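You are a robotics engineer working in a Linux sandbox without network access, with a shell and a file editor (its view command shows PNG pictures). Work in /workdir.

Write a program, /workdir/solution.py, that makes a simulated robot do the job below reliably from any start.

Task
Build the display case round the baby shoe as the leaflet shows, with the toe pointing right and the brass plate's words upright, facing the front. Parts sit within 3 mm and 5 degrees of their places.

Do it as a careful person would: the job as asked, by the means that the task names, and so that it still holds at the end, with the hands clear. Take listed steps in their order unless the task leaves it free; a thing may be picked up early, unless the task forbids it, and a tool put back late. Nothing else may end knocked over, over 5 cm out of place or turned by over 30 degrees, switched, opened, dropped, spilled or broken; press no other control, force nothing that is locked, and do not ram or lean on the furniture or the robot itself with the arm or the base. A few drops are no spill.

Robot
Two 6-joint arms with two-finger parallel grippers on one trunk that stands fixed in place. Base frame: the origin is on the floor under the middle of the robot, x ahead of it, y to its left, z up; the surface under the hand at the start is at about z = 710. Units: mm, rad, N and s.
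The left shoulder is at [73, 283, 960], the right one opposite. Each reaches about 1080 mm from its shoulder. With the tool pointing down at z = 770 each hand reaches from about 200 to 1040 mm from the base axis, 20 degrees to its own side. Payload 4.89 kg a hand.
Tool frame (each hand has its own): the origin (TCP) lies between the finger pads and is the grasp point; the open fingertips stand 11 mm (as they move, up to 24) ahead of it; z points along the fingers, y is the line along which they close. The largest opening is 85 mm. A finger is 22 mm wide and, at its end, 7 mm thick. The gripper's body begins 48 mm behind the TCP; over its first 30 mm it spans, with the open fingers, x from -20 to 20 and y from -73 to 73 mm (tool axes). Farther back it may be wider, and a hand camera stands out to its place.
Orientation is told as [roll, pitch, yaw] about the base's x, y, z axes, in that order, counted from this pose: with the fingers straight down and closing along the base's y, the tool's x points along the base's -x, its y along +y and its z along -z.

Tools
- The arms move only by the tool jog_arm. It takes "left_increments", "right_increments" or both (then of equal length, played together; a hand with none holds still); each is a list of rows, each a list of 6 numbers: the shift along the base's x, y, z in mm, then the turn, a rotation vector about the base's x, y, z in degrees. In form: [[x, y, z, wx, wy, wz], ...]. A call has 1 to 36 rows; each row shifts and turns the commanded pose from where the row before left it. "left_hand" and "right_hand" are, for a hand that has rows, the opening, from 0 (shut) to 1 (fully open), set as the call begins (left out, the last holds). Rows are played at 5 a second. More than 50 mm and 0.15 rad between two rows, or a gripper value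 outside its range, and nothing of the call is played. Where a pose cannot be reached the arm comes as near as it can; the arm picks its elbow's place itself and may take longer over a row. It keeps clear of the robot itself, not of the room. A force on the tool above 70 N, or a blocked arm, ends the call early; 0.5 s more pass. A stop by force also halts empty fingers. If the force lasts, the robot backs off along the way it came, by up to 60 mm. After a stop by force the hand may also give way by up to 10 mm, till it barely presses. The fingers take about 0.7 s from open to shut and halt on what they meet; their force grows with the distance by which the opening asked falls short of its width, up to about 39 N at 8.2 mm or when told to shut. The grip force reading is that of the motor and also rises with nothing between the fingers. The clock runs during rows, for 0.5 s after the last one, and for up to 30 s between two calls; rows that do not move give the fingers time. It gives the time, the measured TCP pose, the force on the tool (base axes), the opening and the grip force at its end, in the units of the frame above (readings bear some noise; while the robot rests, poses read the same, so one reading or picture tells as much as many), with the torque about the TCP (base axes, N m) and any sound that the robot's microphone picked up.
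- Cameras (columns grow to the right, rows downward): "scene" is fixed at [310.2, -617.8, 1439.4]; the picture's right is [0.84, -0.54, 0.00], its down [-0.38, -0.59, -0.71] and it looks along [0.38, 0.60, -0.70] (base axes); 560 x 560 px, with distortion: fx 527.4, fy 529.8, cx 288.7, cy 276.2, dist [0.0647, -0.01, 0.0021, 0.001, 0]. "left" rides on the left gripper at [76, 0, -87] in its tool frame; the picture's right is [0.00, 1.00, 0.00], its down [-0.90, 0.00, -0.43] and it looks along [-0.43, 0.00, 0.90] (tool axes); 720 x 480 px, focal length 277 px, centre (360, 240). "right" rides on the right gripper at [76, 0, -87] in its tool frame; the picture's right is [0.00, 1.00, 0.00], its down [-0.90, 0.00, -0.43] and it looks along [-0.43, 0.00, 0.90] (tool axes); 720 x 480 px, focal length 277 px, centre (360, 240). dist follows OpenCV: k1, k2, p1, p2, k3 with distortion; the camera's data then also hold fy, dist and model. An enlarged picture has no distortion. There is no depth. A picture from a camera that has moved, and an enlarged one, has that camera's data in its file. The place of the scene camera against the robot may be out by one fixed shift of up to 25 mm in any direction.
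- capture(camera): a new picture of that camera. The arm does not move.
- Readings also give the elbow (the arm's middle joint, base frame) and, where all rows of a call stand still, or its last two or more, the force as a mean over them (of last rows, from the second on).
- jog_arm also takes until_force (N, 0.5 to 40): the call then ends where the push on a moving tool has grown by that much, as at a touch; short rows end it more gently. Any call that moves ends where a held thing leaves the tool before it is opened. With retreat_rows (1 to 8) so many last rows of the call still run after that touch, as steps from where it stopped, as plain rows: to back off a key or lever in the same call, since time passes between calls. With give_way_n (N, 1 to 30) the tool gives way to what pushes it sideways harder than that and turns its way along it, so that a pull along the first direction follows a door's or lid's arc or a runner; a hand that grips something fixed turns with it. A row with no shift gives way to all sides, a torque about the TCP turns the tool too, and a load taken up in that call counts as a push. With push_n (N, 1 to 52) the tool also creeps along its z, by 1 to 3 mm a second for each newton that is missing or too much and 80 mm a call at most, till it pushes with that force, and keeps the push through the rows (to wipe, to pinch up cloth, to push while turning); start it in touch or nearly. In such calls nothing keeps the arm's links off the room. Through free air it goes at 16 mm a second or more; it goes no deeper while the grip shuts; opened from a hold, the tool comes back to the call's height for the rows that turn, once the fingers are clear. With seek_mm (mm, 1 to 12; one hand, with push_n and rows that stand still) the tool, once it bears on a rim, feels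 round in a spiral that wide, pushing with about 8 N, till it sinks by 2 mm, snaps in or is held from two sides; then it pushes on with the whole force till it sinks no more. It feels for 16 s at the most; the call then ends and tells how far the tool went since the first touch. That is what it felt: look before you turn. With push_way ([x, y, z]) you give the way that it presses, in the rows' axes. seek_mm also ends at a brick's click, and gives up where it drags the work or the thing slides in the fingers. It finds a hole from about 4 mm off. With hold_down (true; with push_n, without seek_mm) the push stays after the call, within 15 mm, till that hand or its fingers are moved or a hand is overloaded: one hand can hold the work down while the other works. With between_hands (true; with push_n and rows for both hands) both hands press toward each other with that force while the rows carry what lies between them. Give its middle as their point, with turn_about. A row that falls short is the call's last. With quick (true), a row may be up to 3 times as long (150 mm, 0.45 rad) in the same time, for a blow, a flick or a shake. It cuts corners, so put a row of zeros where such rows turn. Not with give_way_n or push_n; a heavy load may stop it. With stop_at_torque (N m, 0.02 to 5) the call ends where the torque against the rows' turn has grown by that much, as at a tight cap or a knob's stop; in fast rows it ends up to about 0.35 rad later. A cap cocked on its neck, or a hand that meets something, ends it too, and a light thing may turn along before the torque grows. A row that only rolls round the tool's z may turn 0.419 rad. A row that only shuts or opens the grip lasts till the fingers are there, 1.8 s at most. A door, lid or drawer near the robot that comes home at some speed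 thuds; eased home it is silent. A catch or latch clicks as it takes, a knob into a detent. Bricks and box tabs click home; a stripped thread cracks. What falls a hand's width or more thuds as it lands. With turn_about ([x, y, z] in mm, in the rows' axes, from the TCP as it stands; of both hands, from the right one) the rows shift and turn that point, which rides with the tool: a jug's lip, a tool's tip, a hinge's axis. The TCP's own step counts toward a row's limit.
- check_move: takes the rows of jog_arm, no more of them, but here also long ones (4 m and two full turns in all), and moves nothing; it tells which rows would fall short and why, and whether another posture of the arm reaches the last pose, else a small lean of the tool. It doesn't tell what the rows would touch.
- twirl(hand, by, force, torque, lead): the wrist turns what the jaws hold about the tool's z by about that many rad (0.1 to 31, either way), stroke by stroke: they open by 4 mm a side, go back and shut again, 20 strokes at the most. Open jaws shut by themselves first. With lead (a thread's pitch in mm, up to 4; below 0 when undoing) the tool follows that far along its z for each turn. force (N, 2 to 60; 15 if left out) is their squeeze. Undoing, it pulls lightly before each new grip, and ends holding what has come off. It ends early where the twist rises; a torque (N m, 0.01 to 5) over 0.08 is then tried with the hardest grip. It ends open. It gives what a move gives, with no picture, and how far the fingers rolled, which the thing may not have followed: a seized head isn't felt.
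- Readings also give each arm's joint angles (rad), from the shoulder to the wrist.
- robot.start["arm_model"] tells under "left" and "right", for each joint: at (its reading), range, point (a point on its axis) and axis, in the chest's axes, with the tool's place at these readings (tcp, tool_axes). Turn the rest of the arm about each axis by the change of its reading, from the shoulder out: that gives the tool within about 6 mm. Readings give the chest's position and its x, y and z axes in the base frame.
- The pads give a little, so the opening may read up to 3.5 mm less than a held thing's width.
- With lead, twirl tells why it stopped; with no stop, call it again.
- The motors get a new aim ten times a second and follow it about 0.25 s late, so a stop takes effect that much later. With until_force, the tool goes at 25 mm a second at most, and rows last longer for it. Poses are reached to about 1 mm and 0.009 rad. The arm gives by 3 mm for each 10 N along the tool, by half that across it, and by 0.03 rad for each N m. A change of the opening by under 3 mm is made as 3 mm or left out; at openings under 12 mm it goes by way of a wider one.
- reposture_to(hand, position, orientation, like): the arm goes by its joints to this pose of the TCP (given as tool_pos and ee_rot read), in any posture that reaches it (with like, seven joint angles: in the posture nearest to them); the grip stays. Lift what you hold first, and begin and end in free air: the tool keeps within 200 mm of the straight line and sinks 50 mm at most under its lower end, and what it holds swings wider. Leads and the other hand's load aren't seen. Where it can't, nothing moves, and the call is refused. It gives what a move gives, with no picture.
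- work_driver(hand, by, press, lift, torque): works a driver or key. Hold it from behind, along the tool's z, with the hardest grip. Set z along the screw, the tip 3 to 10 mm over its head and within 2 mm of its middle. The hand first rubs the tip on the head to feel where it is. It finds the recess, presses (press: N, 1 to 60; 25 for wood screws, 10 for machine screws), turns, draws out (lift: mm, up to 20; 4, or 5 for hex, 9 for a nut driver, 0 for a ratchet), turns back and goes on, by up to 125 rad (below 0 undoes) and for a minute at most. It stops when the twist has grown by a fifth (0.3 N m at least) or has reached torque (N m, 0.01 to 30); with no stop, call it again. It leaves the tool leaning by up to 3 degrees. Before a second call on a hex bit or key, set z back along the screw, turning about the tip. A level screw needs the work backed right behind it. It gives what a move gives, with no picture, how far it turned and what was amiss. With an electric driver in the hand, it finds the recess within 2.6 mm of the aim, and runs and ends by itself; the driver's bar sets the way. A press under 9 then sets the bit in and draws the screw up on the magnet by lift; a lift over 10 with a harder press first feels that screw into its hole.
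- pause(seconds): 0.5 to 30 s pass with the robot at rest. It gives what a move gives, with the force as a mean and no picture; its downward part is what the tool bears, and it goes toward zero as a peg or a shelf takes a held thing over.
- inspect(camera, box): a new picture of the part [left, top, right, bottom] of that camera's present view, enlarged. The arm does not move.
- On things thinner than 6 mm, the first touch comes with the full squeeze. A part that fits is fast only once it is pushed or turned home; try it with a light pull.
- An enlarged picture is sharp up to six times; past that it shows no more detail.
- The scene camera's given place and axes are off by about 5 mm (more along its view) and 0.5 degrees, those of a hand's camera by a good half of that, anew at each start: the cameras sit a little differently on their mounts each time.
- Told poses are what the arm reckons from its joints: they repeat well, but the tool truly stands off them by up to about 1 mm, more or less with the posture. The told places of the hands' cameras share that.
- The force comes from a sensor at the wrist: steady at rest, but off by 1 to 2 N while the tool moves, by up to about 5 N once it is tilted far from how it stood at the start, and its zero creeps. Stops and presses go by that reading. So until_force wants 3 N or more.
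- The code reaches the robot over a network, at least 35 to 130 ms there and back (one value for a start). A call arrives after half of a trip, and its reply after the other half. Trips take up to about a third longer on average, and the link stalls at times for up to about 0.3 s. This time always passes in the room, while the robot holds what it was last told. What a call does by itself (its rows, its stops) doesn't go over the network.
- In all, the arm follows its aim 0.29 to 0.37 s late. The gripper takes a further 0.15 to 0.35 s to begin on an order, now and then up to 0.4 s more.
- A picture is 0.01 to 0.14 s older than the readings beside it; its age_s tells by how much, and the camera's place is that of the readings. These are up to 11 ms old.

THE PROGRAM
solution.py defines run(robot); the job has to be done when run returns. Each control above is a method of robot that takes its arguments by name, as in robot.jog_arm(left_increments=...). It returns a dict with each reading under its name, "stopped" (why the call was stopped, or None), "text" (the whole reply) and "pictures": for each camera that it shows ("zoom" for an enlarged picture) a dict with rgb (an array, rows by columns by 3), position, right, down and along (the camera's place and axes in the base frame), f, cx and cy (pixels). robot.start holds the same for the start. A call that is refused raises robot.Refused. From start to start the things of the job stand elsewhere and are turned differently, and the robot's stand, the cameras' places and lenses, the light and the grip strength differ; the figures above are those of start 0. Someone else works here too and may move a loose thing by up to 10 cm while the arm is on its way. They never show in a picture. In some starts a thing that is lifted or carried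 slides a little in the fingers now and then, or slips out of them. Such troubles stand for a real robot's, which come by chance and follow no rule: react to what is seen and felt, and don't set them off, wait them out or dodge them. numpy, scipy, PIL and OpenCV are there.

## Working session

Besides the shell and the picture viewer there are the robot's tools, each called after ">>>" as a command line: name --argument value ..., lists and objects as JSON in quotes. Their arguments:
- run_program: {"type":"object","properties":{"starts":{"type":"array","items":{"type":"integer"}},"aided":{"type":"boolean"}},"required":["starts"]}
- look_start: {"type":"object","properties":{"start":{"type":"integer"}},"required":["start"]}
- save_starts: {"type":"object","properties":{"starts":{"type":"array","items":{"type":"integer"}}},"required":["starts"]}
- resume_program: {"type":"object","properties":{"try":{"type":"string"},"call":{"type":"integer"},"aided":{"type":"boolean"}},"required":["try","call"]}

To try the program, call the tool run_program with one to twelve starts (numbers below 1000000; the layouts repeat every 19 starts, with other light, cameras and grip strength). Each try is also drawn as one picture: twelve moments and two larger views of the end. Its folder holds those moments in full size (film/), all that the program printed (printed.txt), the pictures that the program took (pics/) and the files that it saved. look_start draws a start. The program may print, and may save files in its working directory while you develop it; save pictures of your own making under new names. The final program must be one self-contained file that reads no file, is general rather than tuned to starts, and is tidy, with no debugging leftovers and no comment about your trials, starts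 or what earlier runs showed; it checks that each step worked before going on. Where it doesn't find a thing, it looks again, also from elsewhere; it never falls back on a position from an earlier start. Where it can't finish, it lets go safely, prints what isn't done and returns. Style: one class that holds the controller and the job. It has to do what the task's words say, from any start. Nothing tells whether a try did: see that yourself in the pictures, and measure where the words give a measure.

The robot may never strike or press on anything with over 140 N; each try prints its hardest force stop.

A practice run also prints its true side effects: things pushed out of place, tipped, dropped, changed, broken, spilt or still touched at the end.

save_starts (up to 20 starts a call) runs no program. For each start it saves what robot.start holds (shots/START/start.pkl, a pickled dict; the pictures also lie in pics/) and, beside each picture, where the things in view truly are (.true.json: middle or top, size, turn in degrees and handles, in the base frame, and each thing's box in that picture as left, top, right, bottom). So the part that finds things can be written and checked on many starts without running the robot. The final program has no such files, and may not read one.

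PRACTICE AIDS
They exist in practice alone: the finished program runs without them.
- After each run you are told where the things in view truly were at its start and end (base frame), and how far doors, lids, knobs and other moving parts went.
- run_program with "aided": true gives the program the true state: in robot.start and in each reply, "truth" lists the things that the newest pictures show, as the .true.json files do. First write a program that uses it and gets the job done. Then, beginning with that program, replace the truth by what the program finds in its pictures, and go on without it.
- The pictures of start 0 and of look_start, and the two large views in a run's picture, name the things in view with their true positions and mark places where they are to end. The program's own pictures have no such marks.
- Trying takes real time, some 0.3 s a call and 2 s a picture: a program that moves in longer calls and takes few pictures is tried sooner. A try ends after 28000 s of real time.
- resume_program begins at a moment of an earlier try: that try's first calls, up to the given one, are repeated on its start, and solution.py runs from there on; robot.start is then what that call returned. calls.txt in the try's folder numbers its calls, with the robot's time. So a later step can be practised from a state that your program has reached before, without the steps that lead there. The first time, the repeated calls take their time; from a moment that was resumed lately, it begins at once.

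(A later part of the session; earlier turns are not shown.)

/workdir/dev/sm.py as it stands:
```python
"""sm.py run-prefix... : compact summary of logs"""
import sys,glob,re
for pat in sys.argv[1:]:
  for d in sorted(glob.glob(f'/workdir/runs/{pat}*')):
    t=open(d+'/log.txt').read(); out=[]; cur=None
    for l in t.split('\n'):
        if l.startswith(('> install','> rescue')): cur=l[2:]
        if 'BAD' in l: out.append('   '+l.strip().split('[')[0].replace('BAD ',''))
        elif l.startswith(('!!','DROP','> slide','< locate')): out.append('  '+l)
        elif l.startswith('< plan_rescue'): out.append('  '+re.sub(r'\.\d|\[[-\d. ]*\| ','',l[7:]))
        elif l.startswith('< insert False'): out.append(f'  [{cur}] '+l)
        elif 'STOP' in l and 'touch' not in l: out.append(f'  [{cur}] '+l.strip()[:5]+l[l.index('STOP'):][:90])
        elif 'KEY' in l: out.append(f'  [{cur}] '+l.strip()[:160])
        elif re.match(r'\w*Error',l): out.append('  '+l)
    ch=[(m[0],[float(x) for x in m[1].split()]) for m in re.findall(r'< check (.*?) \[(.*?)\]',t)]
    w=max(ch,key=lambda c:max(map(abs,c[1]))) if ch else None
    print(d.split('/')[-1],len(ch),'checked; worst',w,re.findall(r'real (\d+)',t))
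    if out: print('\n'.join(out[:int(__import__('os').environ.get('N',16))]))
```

>>> run_program --starts '[112,113,114,115,116,117,118,119,122,126,127,130]'

```text
start 112: the program ran to its end; ended at 3291 s after 1237 calls; force stops 0; side effects: case back on the floor; picture: runs/021_start112/film.png
truly, at the start (base frame, mm): stone plinth middle [742.0, -76.0, 727.0], turned -92.0 degrees; felt pad middle [606.0, 181.0, 727.0], turned -92.0 degrees; baby shoe middle [618.0, -260.0, 743.0], turned -166.0 degrees; corner post middle [680.0, 304.0, 768.0], turned -92.0 degrees; corner post middle [678.0, 244.0, 768.0], turned -92.0 degrees; corner post middle [676.0, 184.0, 768.0], turned -92.0 degrees; corner post middle [674.0, 124.0, 768.0], turned -92.0 degrees; back panel middle [843.0, 228.0, 767.0], turned -92.0 degrees; long pane middle [793.0, 230.0, 767.0], turned -92.0 degrees; short pane middle [744.0, 271.0, 767.0], turned -92.0 degrees; short pane middle [740.0, 151.0, 767.0], turned -92.0 degrees; case lid middle [768.0, -352.0, 741.0], turned -88.0 degrees; brass plate middle [575.0, -430.0, 734.0], turned -88.0 degrees; case lid board middle [688.0, -355.0, 722.0], turned -88.0 degrees; pane board middle [717.0, 212.0, 722.0], turned -92.0 degrees; right desk drawer middle [643.0, -235.0, 615.0], slid to 0.0 (shut 0.0, open 260.0)
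truly, at the end (base frame, mm): stone plinth middle [742.0, -76.0, 727.0], turned -92.0 degrees; felt pad middle [749.0, -77.0, 743.0], turned -92.0 degrees; baby shoe middle [749.0, -76.0, 777.0], turned -92.0 degrees; corner post middle [702.0, 13.0, 784.0], turned -93.0 degrees; corner post middle [697.0, -163.0, 784.0], turned -92.0 degrees; corner post middle [802.0, 10.0, 784.0], turned -93.0 degrees; corner post middle [797.0, -178.0, 787.0], turned -92.0 degrees; back panel middle [337.0, -462.0, 1.0], turned -103.0 degrees; long pane middle [699.0, -75.0, 783.0], turned -92.0 degrees; short pane middle [744.0, 271.0, 767.0], turned -92.0 degrees; short pane middle [740.0, 151.0, 767.0], turned -92.0 degrees; case lid middle [766.0, -353.0, 741.0], turned -88.0 degrees; brass plate middle [671.0, -74.0, 750.0], turned -92.0 degrees; case lid board middle [686.0, -355.0, 722.0], turned -88.0 degrees
truly, parts that move: right desk drawer slides from 0 (shut) to 260 (open) mm: 0 at the start, 0 to 0 on the way, 0 at the end; left desk drawer slides from 0 (shut) to 260 (open) mm: 0 at the start, 0 to 0 on the way, 0 at the end
Not fitted: back panel, right pane, left pane, lid. Last trouble: the back panel is nowhere to be seen.

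start 113: the program ran to its end; ended at 1037 s after 526 calls; force stops 0; side effects: none; picture: runs/021_start113/film.png
truly, at the start (base frame, mm): stone plinth middle [803.0, -14.0, 727.0], turned -86.0 degrees; felt pad middle [659.0, 251.0, 727.0], turned -92.0 degrees; baby shoe middle [667.0, -233.0, 743.0], turned 165.0 degrees; corner post middle [734.0, 374.0, 768.0], turned -92.0 degrees; corner post middle [731.0, 314.0, 768.0], turned -92.0 degrees; corner post middle [729.0, 254.0, 768.0], turned -92.0 degrees; corner post middle [727.0, 194.0, 768.0], turned -92.0 degrees; back panel middle [896.0, 298.0, 767.0], turned -92.0 degrees; long pane middle [846.0, 300.0, 767.0], turned -92.0 degrees; short pane middle [797.0, 342.0, 767.0], turned -92.0 degrees; short pane middle [793.0, 222.0, 767.0], turned -92.0 degrees; case lid middle [816.0, -288.0, 741.0], turned -95.0 degrees; brass plate middle [615.0, -341.0, 734.0], turned -95.0 degrees; pane board middle [770.0, 283.0, 722.0], turned -92.0 degrees; case lid board middle [736.0, -281.0, 722.0], turned -95.0 degrees; left desk drawer middle [714.0, 335.0, 615.0], slid to 0.0 (shut 0.0, open 260.0)
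truly, at the end (base frame, mm): stone plinth middle [803.0, -14.0, 727.0], turned -86.0 degrees; felt pad middle [810.0, -14.0, 743.0], turned -86.0 degrees; baby shoe middle [811.0, -13.0, 777.0], turned -88.0 degrees; corner post middle [755.0, 72.0, 784.0], turned -86.0 degrees; corner post middle [767.0, -104.0, 784.0], turned -86.0 degrees; corner post middle [854.0, 78.0, 784.0], turned -87.0 degrees; corner post middle [867.0, -97.0, 784.0], turned -86.0 degrees; back panel middle [860.0, -9.0, 783.0], turned -86.0 degrees; long pane middle [761.0, -16.0, 783.0], turned -86.0 degrees; short pane middle [805.0, 75.0, 783.0], turned 4.0 degrees; short pane middle [817.0, -100.0, 783.0], turned 4.0 degrees; case lid middle [811.0, -13.0, 845.0], turned -86.0 degrees; brass plate middle [733.0, -18.0, 750.0], turned -86.0 degrees
truly, parts that move: left desk drawer slides from 0 (shut) to 260 (open) mm: 0 at the start, 0 to 0 on the way, 0 at the end; right desk drawer slides from 0 (shut) to 260 (open) mm: 0 at the start, 0 to 0 on the way, 0 at the end

start 114: the program ran to its end; ended at 758 s after 377 calls; force stops 0; side effects: none; picture: runs/021_start114/film.png
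truly, at the start (base frame, mm): stone plinth middle [769.0, 0.0, 727.0], turned -89.0 degrees; felt pad middle [586.0, 251.0, 727.0], turned -89.0 degrees; baby shoe middle [595.0, -200.0, 743.0], turned 103.0 degrees; corner post middle [654.0, 377.0, 768.0], turned -89.0 degrees; corner post middle [655.0, 317.0, 768.0], turned -89.0 degrees; corner post middle [656.0, 257.0, 768.0], turned -89.0 degrees; corner post middle [657.0, 197.0, 768.0], turned -89.0 degrees; back panel middle [820.0, 309.0, 767.0], turned -89.0 degrees; long pane middle [770.0, 309.0, 767.0], turned -89.0 degrees; short pane middle [719.0, 348.0, 767.0], turned -89.0 degrees; short pane middle [721.0, 228.0, 767.0], turned -89.0 degrees; case lid middle [762.0, -262.0, 741.0], turned -80.0 degrees; brass plate middle [581.0, -363.0, 734.0], turned -80.0 degrees; pane board middle [695.0, 287.0, 722.0], turned -89.0 degrees; case lid board middle [683.0, -275.0, 722.0], turned -80.0 degrees; black tin lid middle [782.0, 476.0, 727.0], turned -100.0 degrees
truly, at the end (base frame, mm): stone plinth middle [769.0, 0.0, 727.0], turned -89.0 degrees; felt pad middle [777.0, 0.0, 743.0], turned -90.0 degrees; baby shoe middle [777.0, 0.0, 777.0], turned -90.0 degrees; corner post middle [727.0, 88.0, 784.0], turned -89.0 degrees; corner post middle [728.0, -88.0, 784.0], turned -88.0 degrees; corner post middle [827.0, 89.0, 784.0], turned -89.0 degrees; corner post middle [829.0, -87.0, 784.0], turned -90.0 degrees; back panel middle [828.0, 0.0, 783.0], turned -89.0 degrees; long pane middle [727.0, 0.0, 783.0], turned -89.0 degrees; short pane middle [776.0, 89.0, 783.0], turned 1.0 degrees; short pane middle [779.0, -87.0, 783.0], turned 1.0 degrees; case lid middle [778.0, 0.0, 845.0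], turned -89.0 degrees; brass plate middle [700.0, 0.0, 750.0], turned -89.0 degrees; bar of soap middle [745.0, 618.0, 734.0], turned -95.0 degrees; soap dish middle [745.0, 618.0, 722.0], turned -95.0 degrees
truly, parts that move: right desk drawer slides from 0 (shut) to 260 (open) mm: 0 at the start, 0 to 0 on the way, 0 at the end; left desk drawer slides from 0 (shut) to 260 (open) mm: 0 at the start, 0 to 0 on the way, 0 at the end

start 115: the program ran to its end; ended at 3260 s after 1548 calls; force stops 0; side effects: none; picture: runs/021_start115/film.png
truly, at the start (base frame, mm): stone plinth middle [906.0, 45.0, 727.0], turned -94.0 degrees; felt pad middle [717.0, 285.0, 727.0], turned -84.0 degrees; baby shoe middle [789.0, -156.0, 743.0], turned 26.0 degrees; corner post middle [774.0, 416.0, 768.0], turned -84.0 degrees; corner post middle [780.0, 357.0, 768.0], turned -84.0 degrees; corner post middle [786.0, 297.0, 768.0], turned -84.0 degrees; corner post middle [793.0, 237.0, 768.0], turned -84.0 degrees; back panel middle [945.0, 364.0, 767.0], turned -84.0 degrees; long pane middle [895.0, 359.0, 767.0], turned -84.0 degrees; short pane middle [841.0, 393.0, 767.0], turned -84.0 degrees; short pane middle [854.0, 274.0, 767.0], turned -84.0 degrees; case lid middle [940.0, -225.0, 741.0], turned -85.0 degrees; brass plate middle [752.0, -310.0, 734.0], turned -85.0 degrees; pane board middle [823.0, 331.0, 722.0], turned -84.0 degrees; black tin lid middle [890.0, 536.0, 727.0], turned -71.0 degrees; black polish tin middle [890.0, 536.0, 719.0], turned -71.0 degrees
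truly, at the end (base frame, mm): stone plinth middle [782.0, 55.0, 727.0], turned -94.0 degrees; felt pad middle [790.0, 54.0, 743.0], turned -94.0 degrees; baby shoe middle [788.0, 53.0, 777.0], turned -96.0 degrees; corner post middle [746.0, 146.0, 784.0], turned -94.0 degrees; corner post middle [834.0, -36.0, 784.0], turned -94.0 degrees; corner post middle [846.0, 139.0, 784.0], turned -94.0 degrees; corner post middle [735.0, -30.0, 784.0], turned -94.0 degrees; back panel middle [840.0, 51.0, 783.0], turned -94.0 degrees; long pane middle [741.0, 58.0, 783.0], turned -93.0 degrees; short pane middle [796.0, 142.0, 783.0], turned -4.0 degrees; short pane middle [785.0, -33.0, 783.0], turned -3.0 degrees; case lid middle [790.0, 54.0, 845.0], turned -94.0 degrees; brass plate middle [712.0, 59.0, 750.0], turned -93.0 degrees
truly, parts that move: right desk drawer slides from 0 (shut) to 260 (open) mm: 0 at the start, 0 to 0 on the way, 0 at the end; left desk drawer slides from 0 (shut) to 260 (open) mm: 0 at the start, 0 to 0 on the way, 0 at the end

start 116: the program ran to its end; ended at 743 s after 371 calls; force stops 0; side effects: none; picture: runs/021_start116/film.png
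truly, at the start (base frame, mm): stone plinth middle [747.0, -111.0, 727.0], turned -97.0 degrees; felt pad middle [573.0, 152.0, 727.0], turned -89.0 degrees; baby shoe middle [639.0, -361.0, 743.0], turned -67.0 degrees; corner post middle [641.0, 278.0, 768.0], turned -89.0 degrees; corner post middle [642.0, 218.0, 768.0], turned -89.0 degrees; corner post middle [643.0, 158.0, 768.0], turned -89.0 degrees; corner post middle [643.0, 98.0, 768.0], turned -89.0 degrees; back panel middle [807.0, 209.0, 767.0], turned -89.0 degrees; long pane middle [757.0, 209.0, 767.0], turned -89.0 degrees; short pane middle [707.0, 248.0, 767.0], turned -89.0 degrees; short pane middle [708.0, 128.0, 767.0], turned -89.0 degrees; case lid middle [769.0, -371.0, 741.0], turned -89.0 degrees; brass plate middle [575.0, -443.0, 734.0], turned -89.0 degrees; case lid board middle [689.0, -372.0, 722.0], turned -89.0 degrees; pane board middle [682.0, 188.0, 722.0], turned -89.0 degrees; display case leaflet middle [987.0, -291.0, 843.0], turned -96.0 degrees
truly, at the end (base frame, mm): stone plinth middle [747.0, -111.0, 727.0], turned -97.0 degrees; felt pad middle [755.0, -112.0, 743.0], turned -97.0 degrees; baby shoe middle [755.0, -112.0, 777.0], turned -97.0 degrees; corner post middle [716.0, -18.0, 784.0], turned -98.0 degrees; corner post middle [695.0, -193.0, 784.0], turned -97.0 degrees; corner post middle [816.0, -31.0, 784.0], turned -97.0 degrees; corner post middle [794.0, -206.0, 784.0], turned -97.0 degrees; back panel middle [805.0, -118.0, 783.0], turned -97.0 degrees; long pane middle [705.0, -106.0, 783.0], turned -97.0 degrees; short pane middle [767.0, -24.0, 783.0], turned -7.0 degrees; short pane middle [744.0, -200.0, 783.0], turned -7.0 degrees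; case lid middle [755.0, -112.0, 845.0], turned -97.0 degrees; brass plate middle [678.0, -102.0, 750.0], turned -97.0 degrees; case lid board middle [689.0, -372.0, 722.0], turned -89.0 degrees; bar of soap middle [774.0, 529.0, 734.0], turned -82.0 degrees
truly, parts that move: right desk drawer slides from 0 (shut) to 260 (open) mm: 0 at the start, 0 to 0 on the way, 0 at the end; left desk drawer slides from 0 (shut) to 260 (open) mm: 0 at the start, 0 to 0 on the way, 0 at the end

start 117: the program ran to its end; ended at 887 s after 453 calls; force stops 0; side effects: none; picture: runs/021_start117/film.png
truly, at the start (base frame, mm): stone plinth middle [828.0, -59.0, 727.0], turned -92.0 degrees; felt pad middle [703.0, 191.0, 727.0], turned -92.0 degrees; baby shoe middle [701.0, -241.0, 743.0], turned -161.0 degrees; corner post middle [778.0, 313.0, 768.0], turned -92.0 degrees; corner post middle [776.0, 254.0, 768.0], turned -92.0 degrees; corner post middle [773.0, 194.0, 768.0], turned -92.0 degrees; corner post middle [771.0, 134.0, 768.0], turned -92.0 degrees; back panel middle [940.0, 237.0, 767.0], turned -92.0 degrees; long pane middle [890.0, 239.0, 767.0], turned -92.0 degrees; short pane middle [842.0, 281.0, 767.0], turned -92.0 degrees; short pane middle [837.0, 161.0, 767.0], turned -92.0 degrees; case lid middle [855.0, -336.0, 741.0], turned -94.0 degrees; brass plate middle [656.0, -393.0, 734.0], turned -94.0 degrees; pane board middle [815.0, 222.0, 722.0], turned -92.0 degrees; black tin lid middle [902.0, 410.0, 727.0], turned -106.0 degrees; black polish tin middle [902.0, 410.0, 719.0], turned -106.0 degrees
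truly, at the end (base frame, mm): stone plinth middle [788.0, -58.0, 727.0], turned -93.0 degrees; felt pad middle [796.0, -59.0, 743.0], turned -93.0 degrees; baby shoe middle [795.0, -59.0, 777.0], turned -92.0 degrees; corner post middle [750.0, 31.0, 784.0], turned -93.0 degrees; corner post middle [742.0, -144.0, 784.0], turned -92.0 degrees; corner post middle [850.0, 27.0, 784.0], turned -93.0 degrees; corner post middle [842.0, -149.0, 784.0], turned -93.0 degrees; back panel middle [846.0, -61.0, 783.0], turned -93.0 degrees; long pane middle [746.0, -56.0, 783.0], turned -93.0 degrees; short pane middle [800.0, 29.0, 783.0], turned -3.0 degrees; short pane middle [792.0, -146.0, 783.0], turned -3.0 degrees; case lid middle [796.0, -58.0, 845.0], turned -92.0 degrees; brass plate middle [718.0, -55.0, 750.0], turned -93.0 degrees
truly, parts that move: right desk drawer slides from 0 (shut) to 260 (open) mm: 0 at the start, 0 to 0 on the way, 0 at the end; left desk drawer slides from 0 (shut) to 260 (open) mm: 0 at the start, 0 to 0 on the way, 0 at the end

start 118: the program ran to its end; ended at 4618 s after 1946 calls; force stops 0; side effects: case post on the floor; picture: runs/021_start118/film.png
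truly, at the start (base frame, mm): stone plinth middle [756.0, -40.0, 727.0], turned -88.0 degrees; felt pad middle [601.0, 213.0, 727.0], turned -88.0 degrees; baby shoe middle [635.0, -277.0, 743.0], turned -2.0 degrees; corner post middle [668.0, 340.0, 768.0], turned -88.0 degrees; corner post middle [669.0, 280.0, 768.0], turned -88.0 degrees; corner post middle [671.0, 220.0, 768.0], turned -88.0 degrees; corner post middle [673.0, 160.0, 768.0], turned -88.0 degrees; back panel middle [835.0, 275.0, 767.0], turned -88.0 degrees; long pane middle [785.0, 273.0, 767.0], turned -88.0 degrees; short pane middle [734.0, 312.0, 767.0], turned -88.0 degrees; short pane middle [737.0, 192.0, 767.0], turned -88.0 degrees; case lid middle [789.0, -294.0, 741.0], turned -83.0 degrees; brass plate middle [604.0, -388.0, 734.0], turned -83.0 degrees; pane board middle [710.0, 251.0, 722.0], turned -88.0 degrees; case lid board middle [710.0, -304.0, 722.0], turned -83.0 degrees; black tin lid middle [779.0, 455.0, 727.0], turned -61.0 degrees
truly, at the end (base frame, mm): stone plinth middle [755.0, -40.0, 727.0], turned -88.0 degrees; felt pad middle [763.0, -41.0, 743.0], turned -88.0 degrees; baby shoe middle [763.0, -40.0, 777.0], turned -88.0 degrees; corner post middle [204.0, -103.0, 9.0], turned 73.0 degrees; corner post middle [717.0, -130.0, 784.0], turned -89.0 degrees; corner post middle [810.0, 49.0, 784.0], turned 92.0 degrees; corner post middle [816.0, -127.0, 784.0], turned -88.0 degrees; back panel middle [813.0, -39.0, 783.0], turned -88.0 degrees; long pane middle [737.0, 192.0, 767.0], turned -88.0 degrees; short pane middle [607.0, -388.0, 768.0], turned -83.0 degrees; short pane middle [767.0, -128.0, 783.0], turned 2.0 degrees; case lid middle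 [789.0, -294.0, 741.0], turned -83.0 degrees; brass plate middle [686.0, -43.0, 750.0], turned -88.0 degrees
truly, parts that move: right desk drawer slides from 0 (shut) to 260 (open) mm: 0 at the start, 0 to 0 on the way, 0 at the end; left desk drawer slides from 0 (shut) to 260 (open) mm: 0 at the start, 0 to 0 on the way, 0 at the end
Not fitted: front left post, long pane, left pane, lid. Last trouble: the front left post lies where no grip can take it.

start 119: the program ran to its end; ended at 792 s after 403 calls; force stops 0; side effects: none; picture: runs/021_start119/film.png
truly, at the start (base frame, mm): stone plinth middle [817.0, -20.0, 727.0], turned -85.0 degrees; felt pad middle [668.0, 240.0, 727.0], turned -92.0 degrees; baby shoe middle [705.0, -254.0, 743.0], turned -66.0 degrees; corner post middle [742.0, 363.0, 768.0], turned -92.0 degrees; corner post middle [740.0, 303.0, 768.0], turned -92.0 degrees; corner post middle [738.0, 243.0, 768.0], turned -92.0 degrees; corner post middle [736.0, 183.0, 768.0], turned -92.0 degrees; back panel middle [905.0, 287.0, 767.0], turned -92.0 degrees; long pane middle [855.0, 289.0, 767.0], turned -92.0 degrees; short pane middle [806.0, 331.0, 767.0], turned -92.0 degrees; short pane middle [802.0, 211.0, 767.0], turned -92.0 degrees; case lid middle [834.0, -291.0, 741.0], turned -90.0 degrees; brass plate middle [639.0, -361.0, 734.0], turned -90.0 degrees; case lid board middle [754.0, -291.0, 722.0], turned -90.0 degrees; pane board middle [779.0, 271.0, 722.0], turned -92.0 degrees; right desk drawer middle [706.0, -176.0, 615.0], slid to 0.0 (shut 0.0, open 260.0)
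truly, at the end (base frame, mm): stone plinth middle [805.0, -21.0, 727.0], turned -85.0 degrees; felt pad middle [813.0, -21.0, 743.0], turned -85.0 degrees; baby shoe middle [813.0, -20.0, 777.0], turned -86.0 degrees; corner post middle [756.0, 63.0, 784.0], turned -86.0 degrees; corner post middle [771.0, -113.0, 784.0], turned -86.0 degrees; corner post middle [855.0, 71.0, 784.0], turned -86.0 degrees; corner post middle [871.0, -104.0, 784.0], turned -85.0 degrees; back panel middle [863.0, -16.0, 783.0], turned -85.0 degrees; long pane middle [764.0, -25.0, 783.0], turned -85.0 degrees; short pane middle [806.0, 67.0, 783.0], turned 5.0 degrees; short pane middle [821.0, -109.0, 783.0], turned 5.0 degrees; case lid middle [813.0, -21.0, 846.0], turned -85.0 degrees; brass plate middle [735.0, -27.0, 750.0], turned -85.0 degrees
truly, parts that move: right desk drawer slides from 0 (shut) to 260 (open) mm: 0 at the start, 0 to 0 on the way, 0 at the end; left desk drawer slides from 0 (shut) to 260 (open) mm: 0 at the start, 0 to 0 on the way, 0 at the end

start 122: the program ran to its end; ended at 1438 s after 690 calls; force stops 0; side effects: none; picture: runs/021_start122/film.png
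truly, at the start (base frame, mm): stone plinth middle [820.0, -233.0, 727.0], turned -108.0 degrees; felt pad middle [690.0, 46.0, 727.0], turned -97.0 degrees; baby shoe middle [663.0, -397.0, 743.0], turned 166.0 degrees; corner post middle [774.0, 162.0, 768.0], turned -97.0 degrees; corner post middle [767.0, 102.0, 768.0], turned -97.0 degrees; corner post middle [760.0, 43.0, 768.0], turned -97.0 degrees; corner post middle [753.0, -17.0, 768.0], turned -97.0 degrees; back panel middle [930.0, 73.0, 767.0], turned -97.0 degrees; long pane middle [880.0, 79.0, 767.0], turned -97.0 degrees; short pane middle [835.0, 124.0, 767.0], turned -97.0 degrees; short pane middle [821.0, 5.0, 767.0], turned -97.0 degrees; case lid middle [817.0, -498.0, 741.0], turned -97.0 degrees; brass plate middle [615.0, -545.0, 734.0], turned -97.0 degrees; pane board middle [803.0, 68.0, 722.0], turned -97.0 degrees; case lid board middle [738.0, -488.0, 722.0], turned -97.0 degrees; left desk drawer middle [751.0, 124.0, 615.0], slid to 0.0 (shut 0.0, open 260.0)
truly, at the end (base frame, mm): stone plinth middle [685.0, -191.0, 727.0], turned -108.0 degrees; felt pad middle [692.0, -194.0, 743.0], turned -108.0 degrees; baby shoe middle [694.0, -194.0, 777.0], turned -108.0 degrees; corner post middle [671.0, -95.0, 784.0], turned -109.0 degrees; corner post middle [617.0, -262.0, 784.0], turned -108.0 degrees; corner post middle [767.0, -126.0, 784.0], turned -108.0 degrees; corner post middle [712.0, -293.0, 784.0], turned -108.0 degrees; back panel middle [739.0, -209.0, 783.0], turned -108.0 degrees; long pane middle [644.0, -179.0, 783.0], turned -108.0 degrees; short pane middle [720.0, -111.0, 783.0], turned -18.0 degrees; short pane middle [665.0, -277.0, 783.0], turned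 -18.0 degrees; case lid middle [692.0, -193.0, 846.0], turned -108.0 degrees; brass plate middle [617.0, -170.0, 750.0], turned -108.0 degrees; case lid board middle [738.0, -488.0, 722.0], turned -97.0 degrees
truly, parts that move: left desk drawer slides from 0 (shut) to 260 (open) mm: 0 at the start, 0 to 0 on the way, 0 at the end; right desk drawer slides from 0 (shut) to 260 (open) mm: 0 at the start, 0 to 0 on the way, 0 at the end

start 126: the program ran to its end; ended at 1380 s after 645 calls; force stops 0; side effects: none; picture: runs/021_start126/film.png
truly, at the start (base frame, mm): stone plinth middle [891.0, -45.0, 727.0], turned -94.0 degrees; felt pad middle [775.0, 209.0, 727.0], turned -94.0 degrees; baby shoe middle [775.0, -228.0, 743.0], turned -21.0 degrees; corner post middle [854.0, 329.0, 768.0], turned -94.0 degrees; corner post middle [849.0, 269.0, 768.0], turned -94.0 degrees; corner post middle [845.0, 209.0, 768.0], turned -94.0 degrees; corner post middle [840.0, 149.0, 768.0], turned -94.0 degrees; back panel middle [1013.0, 247.0, 767.0], turned -94.0 degrees; long pane middle [963.0, 250.0, 767.0], turned -94.0 degrees; short pane middle [916.0, 294.0, 767.0], turned -94.0 degrees; short pane middle [907.0, 174.0, 767.0], turned -94.0 degrees; case lid middle [917.0, -309.0, 741.0], turned -92.0 degrees; brass plate middle [720.0, -374.0, 734.0], turned -92.0 degrees; case lid board middle [837.0, -307.0, 722.0], turned -92.0 degrees; pane board middle [887.0, 236.0, 722.0], turned -94.0 degrees; right desk drawer middle [795.0, -209.0, 615.0], slid to 0.0 (shut 0.0, open 260.0)
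truly, at the end (base frame, mm): stone plinth middle [810.0, -40.0, 727.0], turned -94.0 degrees; felt pad middle [818.0, -41.0, 743.0], turned -94.0 degrees; baby shoe middle [819.0, -42.0, 777.0], turned -95.0 degrees; corner post middle [775.0, 51.0, 784.0], turned -95.0 degrees; corner post middle [761.0, -125.0, 784.0], turned -94.0 degrees; corner post middle [874.0, 43.0, 784.0], turned -94.0 degrees; corner post middle [862.0, -133.0, 784.0], turned -95.0 degrees; back panel middle [868.0, -45.0, 783.0], turned -94.0 degrees; long pane middle [768.0, -37.0, 783.0], turned -94.0 degrees; short pane middle [824.0, 47.0, 783.0], turned -5.0 degrees; short pane middle [812.0, -129.0, 783.0], turned -4.0 degrees; case lid middle [818.0, -40.0, 845.0], turned -95.0 degrees; brass plate middle [741.0, -35.0, 750.0], turned -95.0 degrees
truly, parts that move: right desk drawer slides from 0 (shut) to 260 (open) mm: 0 at the start, 0 to 0 on the way, 0 at the end; left desk drawer slides from 0 (shut) to 260 (open) mm: 0 at the start, 0 to 0 on the way, 0 at the end

start 127: the program ran to its end; ended at 847 s after 442 calls; force stops 0; side effects: none; picture: runs/021_start127/film.png
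truly, at the start (base frame, mm): stone plinth middle [832.0, -152.0, 727.0], turned -92.0 degrees; felt pad middle [706.0, 98.0, 727.0], turned -92.0 degrees; baby shoe middle [718.0, -377.0, 743.0], turned 115.0 degrees; corner post middle [781.0, 220.0, 768.0], turned -92.0 degrees; corner post middle [779.0, 160.0, 768.0], turned -92.0 degrees; corner post middle [777.0, 100.0, 768.0], turned -92.0 degrees; corner post middle [774.0, 40.0, 768.0], turned -92.0 degrees; back panel middle [943.0, 144.0, 767.0], turned -92.0 degrees; long pane middle [893.0, 146.0, 767.0], turned -92.0 degrees; short pane middle [845.0, 188.0, 767.0], turned -92.0 degrees; short pane middle [840.0, 68.0, 767.0], turned -92.0 degrees; case lid middle [859.0, -422.0, 741.0], turned -90.0 degrees; brass plate middle [664.0, -492.0, 734.0], turned -90.0 degrees; pane board middle [818.0, 129.0, 722.0], turned -92.0 degrees; black tin lid middle [888.0, 324.0, 727.0], turned -117.0 degrees; case lid board middle [779.0, -422.0, 722.0], turned -90.0 degrees
truly, at the end (base frame, mm): stone plinth middle [712.0, -148.0, 727.0], turned -92.0 degrees; felt pad middle [720.0, -149.0, 743.0], turned -92.0 degrees; baby shoe middle [721.0, -148.0, 777.0], turned -93.0 degrees; corner post middle [674.0, -59.0, 784.0], turned -93.0 degrees; corner post middle [667.0, -235.0, 784.0], turned -92.0 degrees; corner post middle [773.0, -63.0, 784.0], turned -92.0 degrees; corner post middle [767.0, -239.0, 784.0], turned -93.0 degrees; back panel middle [770.0, -150.0, 783.0], turned -92.0 degrees; long pane middle [670.0, -147.0, 783.0], turned -92.0 degrees; short pane middle [724.0, -61.0, 783.0], turned -2.0 degrees; short pane middle [717.0, -236.0, 783.0], turned -2.0 degrees; case lid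 middle [721.0, -148.0, 845.0], turned -92.0 degrees; brass plate middle [642.0, -145.0, 750.0], turned -92.0 degrees
truly, parts that move: right desk drawer slides from 0 (shut) to 260 (open) mm: 0 at the start, 0 to 0 on the way, 0 at the end; left desk drawer slides from 0 (shut) to 260 (open) mm: 0 at the start, 0 to 0 on the way, 0 at the end

start 130: the program ran to its end; ended at 1023 s after 526 calls; force stops 0; side effects: none; picture: runs/021_start130/film.png
truly, at the start (base frame, mm): stone plinth middle [786.0, -151.0, 727.0], turned -98.0 degrees; felt pad middle [677.0, 114.0, 727.0], turned -97.0 degrees; baby shoe middle [645.0, -355.0, 743.0], turned -77.0 degrees; corner post middle [761.0, 230.0, 768.0], turned -97.0 degrees; corner post middle [754.0, 170.0, 768.0], turned -97.0 degrees; corner post middle [747.0, 111.0, 768.0], turned -97.0 degrees; corner post middle [740.0, 51.0, 768.0], turned -97.0 degrees; back panel middle [917.0, 141.0, 767.0], turned -97.0 degrees; long pane middle [867.0, 147.0, 767.0], turned -97.0 degrees; short pane middle [822.0, 193.0, 767.0], turned -97.0 degrees; short pane middle [808.0, 73.0, 767.0], turned -97.0 degrees; case lid middle [789.0, -430.0, 741.0], turned -92.0 degrees; brass plate middle [591.0, -493.0, 734.0], turned -92.0 degrees; case lid board middle [709.0, -427.0, 722.0], turned -92.0 degrees; pane board middle [791.0, 136.0, 722.0], turned -97.0 degrees; right desk drawer middle [680.0, -304.0, 615.0], slid to 0.0 (shut 0.0, open 260.0)
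truly, at the end (base frame, mm): stone plinth middle [725.0, -142.0, 727.0], turned -98.0 degrees; felt pad middle [733.0, -144.0, 743.0], turned -98.0 degrees; baby shoe middle [733.0, -143.0, 777.0], turned -98.0 degrees; corner post middle [696.0, -50.0, 784.0], turned -98.0 degrees; corner post middle [672.0, -224.0, 784.0], turned -98.0 degrees; corner post middle [795.0, -63.0, 784.0], turned -98.0 degrees; corner post middle [771.0, -237.0, 784.0], turned -99.0 degrees; back panel middle [783.0, -150.0, 783.0], turned -98.0 degrees; long pane middle [684.0, -137.0, 783.0], turned -98.0 degrees; short pane middle [746.0, -57.0, 783.0], turned -8.0 degrees; short pane middle [721.0, -230.0, 783.0], turned -8.0 degrees; case lid middle [733.0, -144.0, 845.0], turned -98.0 degrees; brass plate middle [656.0, -133.0, 750.0], turned -98.0 degrees; case lid board middle [709.0, -427.0, 722.0], turned -92.0 degrees
truly, parts that move: right desk drawer slides from 0 (shut) to 260 (open) mm: 0 at the start, 0 to 0 on the way, 0 at the end; left desk drawer slides from 0 (shut) to 260 (open) mm: 0 at the start, 0 to 0 on the way, 0 at the end
```

```bash
cd /workdir; ls; ls dev src; wc -l src/*; cd dev; N=30 python sm.py 021 | head -150
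```

```text
__pycache__
dev
pics
runs
shots
solution.py
src
start0
dev:
X_left0.pkl
_rs.py
_x.py
a.png
b.png
c.png
collect.py
collect2.py
core.py
d.png
d10.py
d11.py
d12.py
d2.py
d3.py
d4.py
d5.py
d6.py
d7.py
d8.py
d9.py
d_plinth.py
drops.py
final.py
fits
kin.py
leaf4.png
lib.py
log.py
m_left_0.png
m_left_1.png
m_right_0.png
m_right_1.png
m_scene_0.png
m_scene_1.png
mk.sh
mont.py
ov.py
rs.sh
s_rest.py
s_x.py
shoe1.py
shoe2.py
sm.py
src_old
t_hunt.py
t_plan.py
t_rescue.py
t_search.py
tr.py
util.py

src:
00_head.py
10_geometry.py
20_shapes.py
25_kit.py
30_vision.py
35_locate.py
40_base.py
50_find.py
55_plan.py
60_build.py
   28 src/00_head.py
  137 src/10_geometry.py
  165 src/20_shapes.py
  150 src/25_kit.py
  197 src/30_vision.py
  110 src/35_locate.py
  165 src/40_base.py
  177 src/50_find.py
   90 src/55_plan.py
  356 src/60_build.py
 1575 total
021_start112 8 checked; worst ('felt pad', [-1.35, 0.51, 0.79, -0.11, -0.13, -0.13]) ['6620']
   #19 felt pad s=0.58 n=180 p=0.77 
  < locate True [606.1 181.2 716.6 | y-1.9 t0.4] fitted=False
  [install front right post c208] < insert False [-0.48  0.15  7.64]
  [install back panel c290] < insert False [-0.2   1.13 14.32]
   #100 back panel s=0.42 n=333 p=0.84 
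  !! c331 the back panel is not seen in the fingers
  < locate False  fitted=False
  < locate False  fitted=False
  < locate False  fitted=False
  < locate False  fitted=False
  < locate False  fitted=False
  < locate False  fitted=False
  < locate False  fitted=False
  < locate False  fitted=False
  < locate False  fitted=False
  < locate False  fitted=False
  < locate False  fitted=False
  !! c511 the back panel is nowhere to be seen
  < locate False  fitted=False
  < locate False  fitted=False
  < locate False  fitted=False
  < locate False  fitted=False
  < locate False  fitted=False
  < locate False  fitted=False
  < locate False  fitted=False
  < locate False  fitted=False
  < locate False  fitted=False
  < locate False  fitted=False
  < locate False  fitted=False
  !! c656 the back panel is nowhere to be seen
021_start113 12 checked; worst ('baby shoe', [0.57, 0.14, 0.05, -0.01, 0.02, -2.04]) ['2374']
  [install back left post c152] c162 STOP row 17 (left hand): the held thing left the tool
  !! c162 the way of the back left post was cut short
  < locate True [824.7 119.5 710.2 | y-177.2 t0.1] fitted=False
  < locate True [810.4 -13.8 733.0 | y-176.0 t1.7] fitted=True
  [install long pane c301] c311 STOP row 5 (left hand): the held thing left the tool
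  !! c311 the way of the long pane was cut short
  < locate True [845.3 303.0 718.6 | y178.0 t5.5] fitted=False
021_start114 12 checked; worst ('baby shoe', [-0.19, 0.48, 0.08, -0.0, 0.01, -1.11]) ['1818']
  [install felt pad c49] < insert False [-0.01 -0.24  2.85]
  [install back left post c149] < insert False [-0.61  0.5   7.3 ]
  [install front right post c174] < insert False [0.64 0.17 8.29]
021_start115 17 checked; worst ('baby shoe', [-1.79, -1.07, 0.07, 0.02, 0.02, -2.97]) ['7249']
  [install back left post c153] c163 STOP row 8 (left hand): the held thing left the tool
  !! c163 the way of the back left post was cut short
  < locate True [803.5 244.5 726.9 | y85.9 t78.5] fitted=False
  rescue left cost 3 rank 2 skew 0 hand y-97 t33] -> y-24 t45] part y-24 t0]
  < locate True [781.6 -195.6 720.3 | y-23.7 t0.1] fitted=False
  [install left pane c425] < insert False [-0.36 -0.19 98.93]
  [install left pane c425] < insert False [-0.33 -0.17 99.01]
  [install left pane c425] < insert False [ 0.54 -0.35  7.94]
  [install left pane c425] < insert False [-1.74  0.3  98.66]
  !! c518 the left pane does not go into its place
  < locate True [841.8 391.1 718.4 | y-174.2 t2.2] fitted=False
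  < locate True [745.9 145.0 734.3 | y-3.3 t2.1] fitted=True
  [install left pane c608] < insert False [-1.28  1.04 98.93]
  [install left pane c608] < insert False [-0.96  0.69 98.24]
  [install left pane c608] < insert False [ 0.26  0.55 18.38]
  [install left pane c608] < insert False [-2.52  0.42 20.98]
  !! c690 the left pane does not go into its place
  < locate True [841.8 391.1 718.3 | y5.8 t0.1] fitted=False
   #190 back right post s=0.53 n=197 p=0.50 
   #192 front right post s=0.46 n=275 p=0.55 
   #193 front left post s=0.45 n=288 p=0.51 
   #195 back panel s=0.30 n=146 p=0.72 
  < locate True [734.6 -31.1 737.5 | y-92.3 t5.7] fitted=False
  < locate True [833.2 -37.8 738.0 | y177.1 t7.3] fitted=False
  < locate True [746.3 144.7 735.1 | y-3.5 t6.2] fitted=False
  < locate True [741.1 56.6 734.7 | y176.6 t6.4] fitted=False
  < locate True [839.3 49.6 734.3 | y-3.8 t7.6] fitted=False
  rescue right cost 2 rank 1 skew 0 hand y-3 t0] -> y95 t0] part y-174 t0]
  < locate True [752.5 -313.1 720.7 | y6.2 t0.1] fitted=False
  rescue left cost 3 rank 1 skew 0 hand y-89 t30] -> y-83 t29] part y6 t0]
021_start116 12 checked; worst ('left pane', [0.51, -0.21, 1.5, -0.07, -0.17, 0.03]) ['1810']
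  [install felt pad c49] < insert False [ 0.26 -0.29  3.23]
021_start117 12 checked; worst ('brass plate', [0.24, 0.42, -1.11, -0.02, 0.01, -0.54]) ['2095']
  [install felt pad c61] c72 tSTOP row 5 (left hand): the held thing left the tool
  !! c72 the way of the felt pad was cut short
  < locate True [703.8 191.2 715.9 | y177.5 t0.6] fitted=False
  [install front left post c278] < insert False [-0.27  0.4   7.39]
021_start118 11 checked; worst ('baby shoe', [-0.94, 0.9, 0.07, 0.01, -0.05, -0.54]) ['10726']
   #34 brass plate s=0.99 n=103 p=0.23 
  !! c73 the brass plate is not where it should be
  < locate True [604.6 -388.0 718.4 | y7.0 t0.2] fitted=False
  !! c175 the baby shoe sits off its place
  < locate True [767.3 -40.9 752.5 | y1.0 t0.5] fitted=False
  !! c461 the left pane sits off its place
  < locate True [761.0 53.0 734.5 | y91.9 t2.9] fitted=False
  [install left pane c506] < insert False [ -0.35  -0.17 111.  ]
  [install left pane c506] < insert False [  0.1   -0.44 110.97]
  [install left pane c506] < insert False [  0.48  -0.79 111.23]
  [install left pane c506] < insert False [  0.88   0.87 110.82]
  !! c581 the left pane does not go into its place
  < locate True [605.0 -388.3 718.7 | y-173.2 t2.4] fitted=False
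   #190 back left post s=0.39 n=205 p=0.50 
   #192 front left post s=0.54 n=285 p=0.42 
  < locate True [810.2 56.7 743.9 | y-96.2 t2.2] fitted=False
  < locate True [710.7 55.7 744.0 | y90.6 t6.9] fitted=False
   #202 back left post s=0.50 n=212 p=0.59 
  !! c698 the back left post is not seen in the fingers
  < locate True [630.6 -286.0 727.1 | y47.4 t89.9] fitted=False
  rescue right cost 3 rank 1 skew 0 hand y-42 t44] -> y31 t44] part y32 t0]
  < locate True [607.8 192.5 718.1 | y32.3 t0.1] fitted=False
   #229 front left post s=0.56 n=147 p=0.59 
  !! c826 the front left post is not seen in the fingers
  < locate True [624.0 -293.2 727.3 | y-125.5 t89.9] fitted=False
  < locate True [714.4 -42.4 734.9 | y1.4 t0.7] fitted=True
  rescue right cost 3 rank 1 skew 0 hand y-35 t44] -> y31 t44] part y32 t0]
  < locate True [606.8 191.5 718.1 | y-58.0 t0.0] fitted=False
   #251 front left post s=0.45 n=210 p=0.73 
  !! c965 the front left post is not seen in the fingers
021_start119 12 checked; worst ('baby shoe', [-0.34, 0.54, 0.1, 0.01, 0.01, -1.12]) ['1917']
  [install front left post c209] < insert False [-0.42  0.45  8.  ]
  [install long pane c238] < insert False [ 0.04 -0.68 98.94]
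021_start122 12 checked; worst ('baby shoe', [1.58, 0.33, 0.11, -0.0, 0.03, -0.69]) ['3066']
  [install front right post c221] < insert False [-0.29  0.04  7.49]
  [install front left post c254] < insert False [-0.29  0.69  7.34]
  [install front left post c254] < insert False [-0.26 -0.01  7.46]
  [install front left post c254] < insert False [-0.42  0.16  8.14]
  > slide_board left c340
   #111 back panel s=0.57 n=202 p=0.83 
   #112 right pane s=0.51 n=219 p=0.50 
  < locate True [905.0 77.6 717.1 | y-6.7 t3.5] fitted=False
  < locate True [810.1 128.6 717.1 | y173.6 t3.4] fitted=False
  > slide_board left c403
  rescue NONE
  !! c445 the right pane lies where no grip can take it
  < locate True [771.2 11.1 717.4 | y-7.0 t3.6] fitted=False
  < locate True [691.9 -193.6 732.5 | y-18.1 t1.0] fitted=True
   #155 left pane s=0.58 n=182 p=0.50 
  !! c562 the left pane is not where it should be
  < locate True [785.6 131.0 717.3 | y-7.0 t3.8] fitted=False
  > slide_board left c668
  > slide_board left c679
021_start126 12 checked; worst ('baby shoe', [1.23, -1.04, 0.1, 0.02, 0.02, -0.78]) ['2990']
  [install brass plate c90] < insert False [0.17 0.13 6.98]
  [install back left post c192] < insert False [-0.12 -0.01  7.78]
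  > slide_board left c257
   #88 long pane s=0.60 n=268 p=0.50 
   #89 back panel s=0.52 n=202 p=0.95 
   #90 right pane s=0.56 n=220 p=0.50 
  < locate True [889.5 255.4 718.5 | y175.8 t3.9] fitted=False
  < locate True [938.9 251.4 718.3 | y-4.2 t5.6] fitted=False
  < locate True [842.4 298.4 718.5 | y175.7 t4.0] fitted=False
  > slide_board left c376
  rescue NONE
  !! c420 the right pane lies where no grip can take it
  < locate True [786.6 182.8 718.6 | y175.8 t4.4] fitted=False
   #136 left pane s=0.52 n=213 p=0.50 Exception ignored on flushing sys.stdout:
BrokenPipeError: [Errno 32] Broken pipe
```

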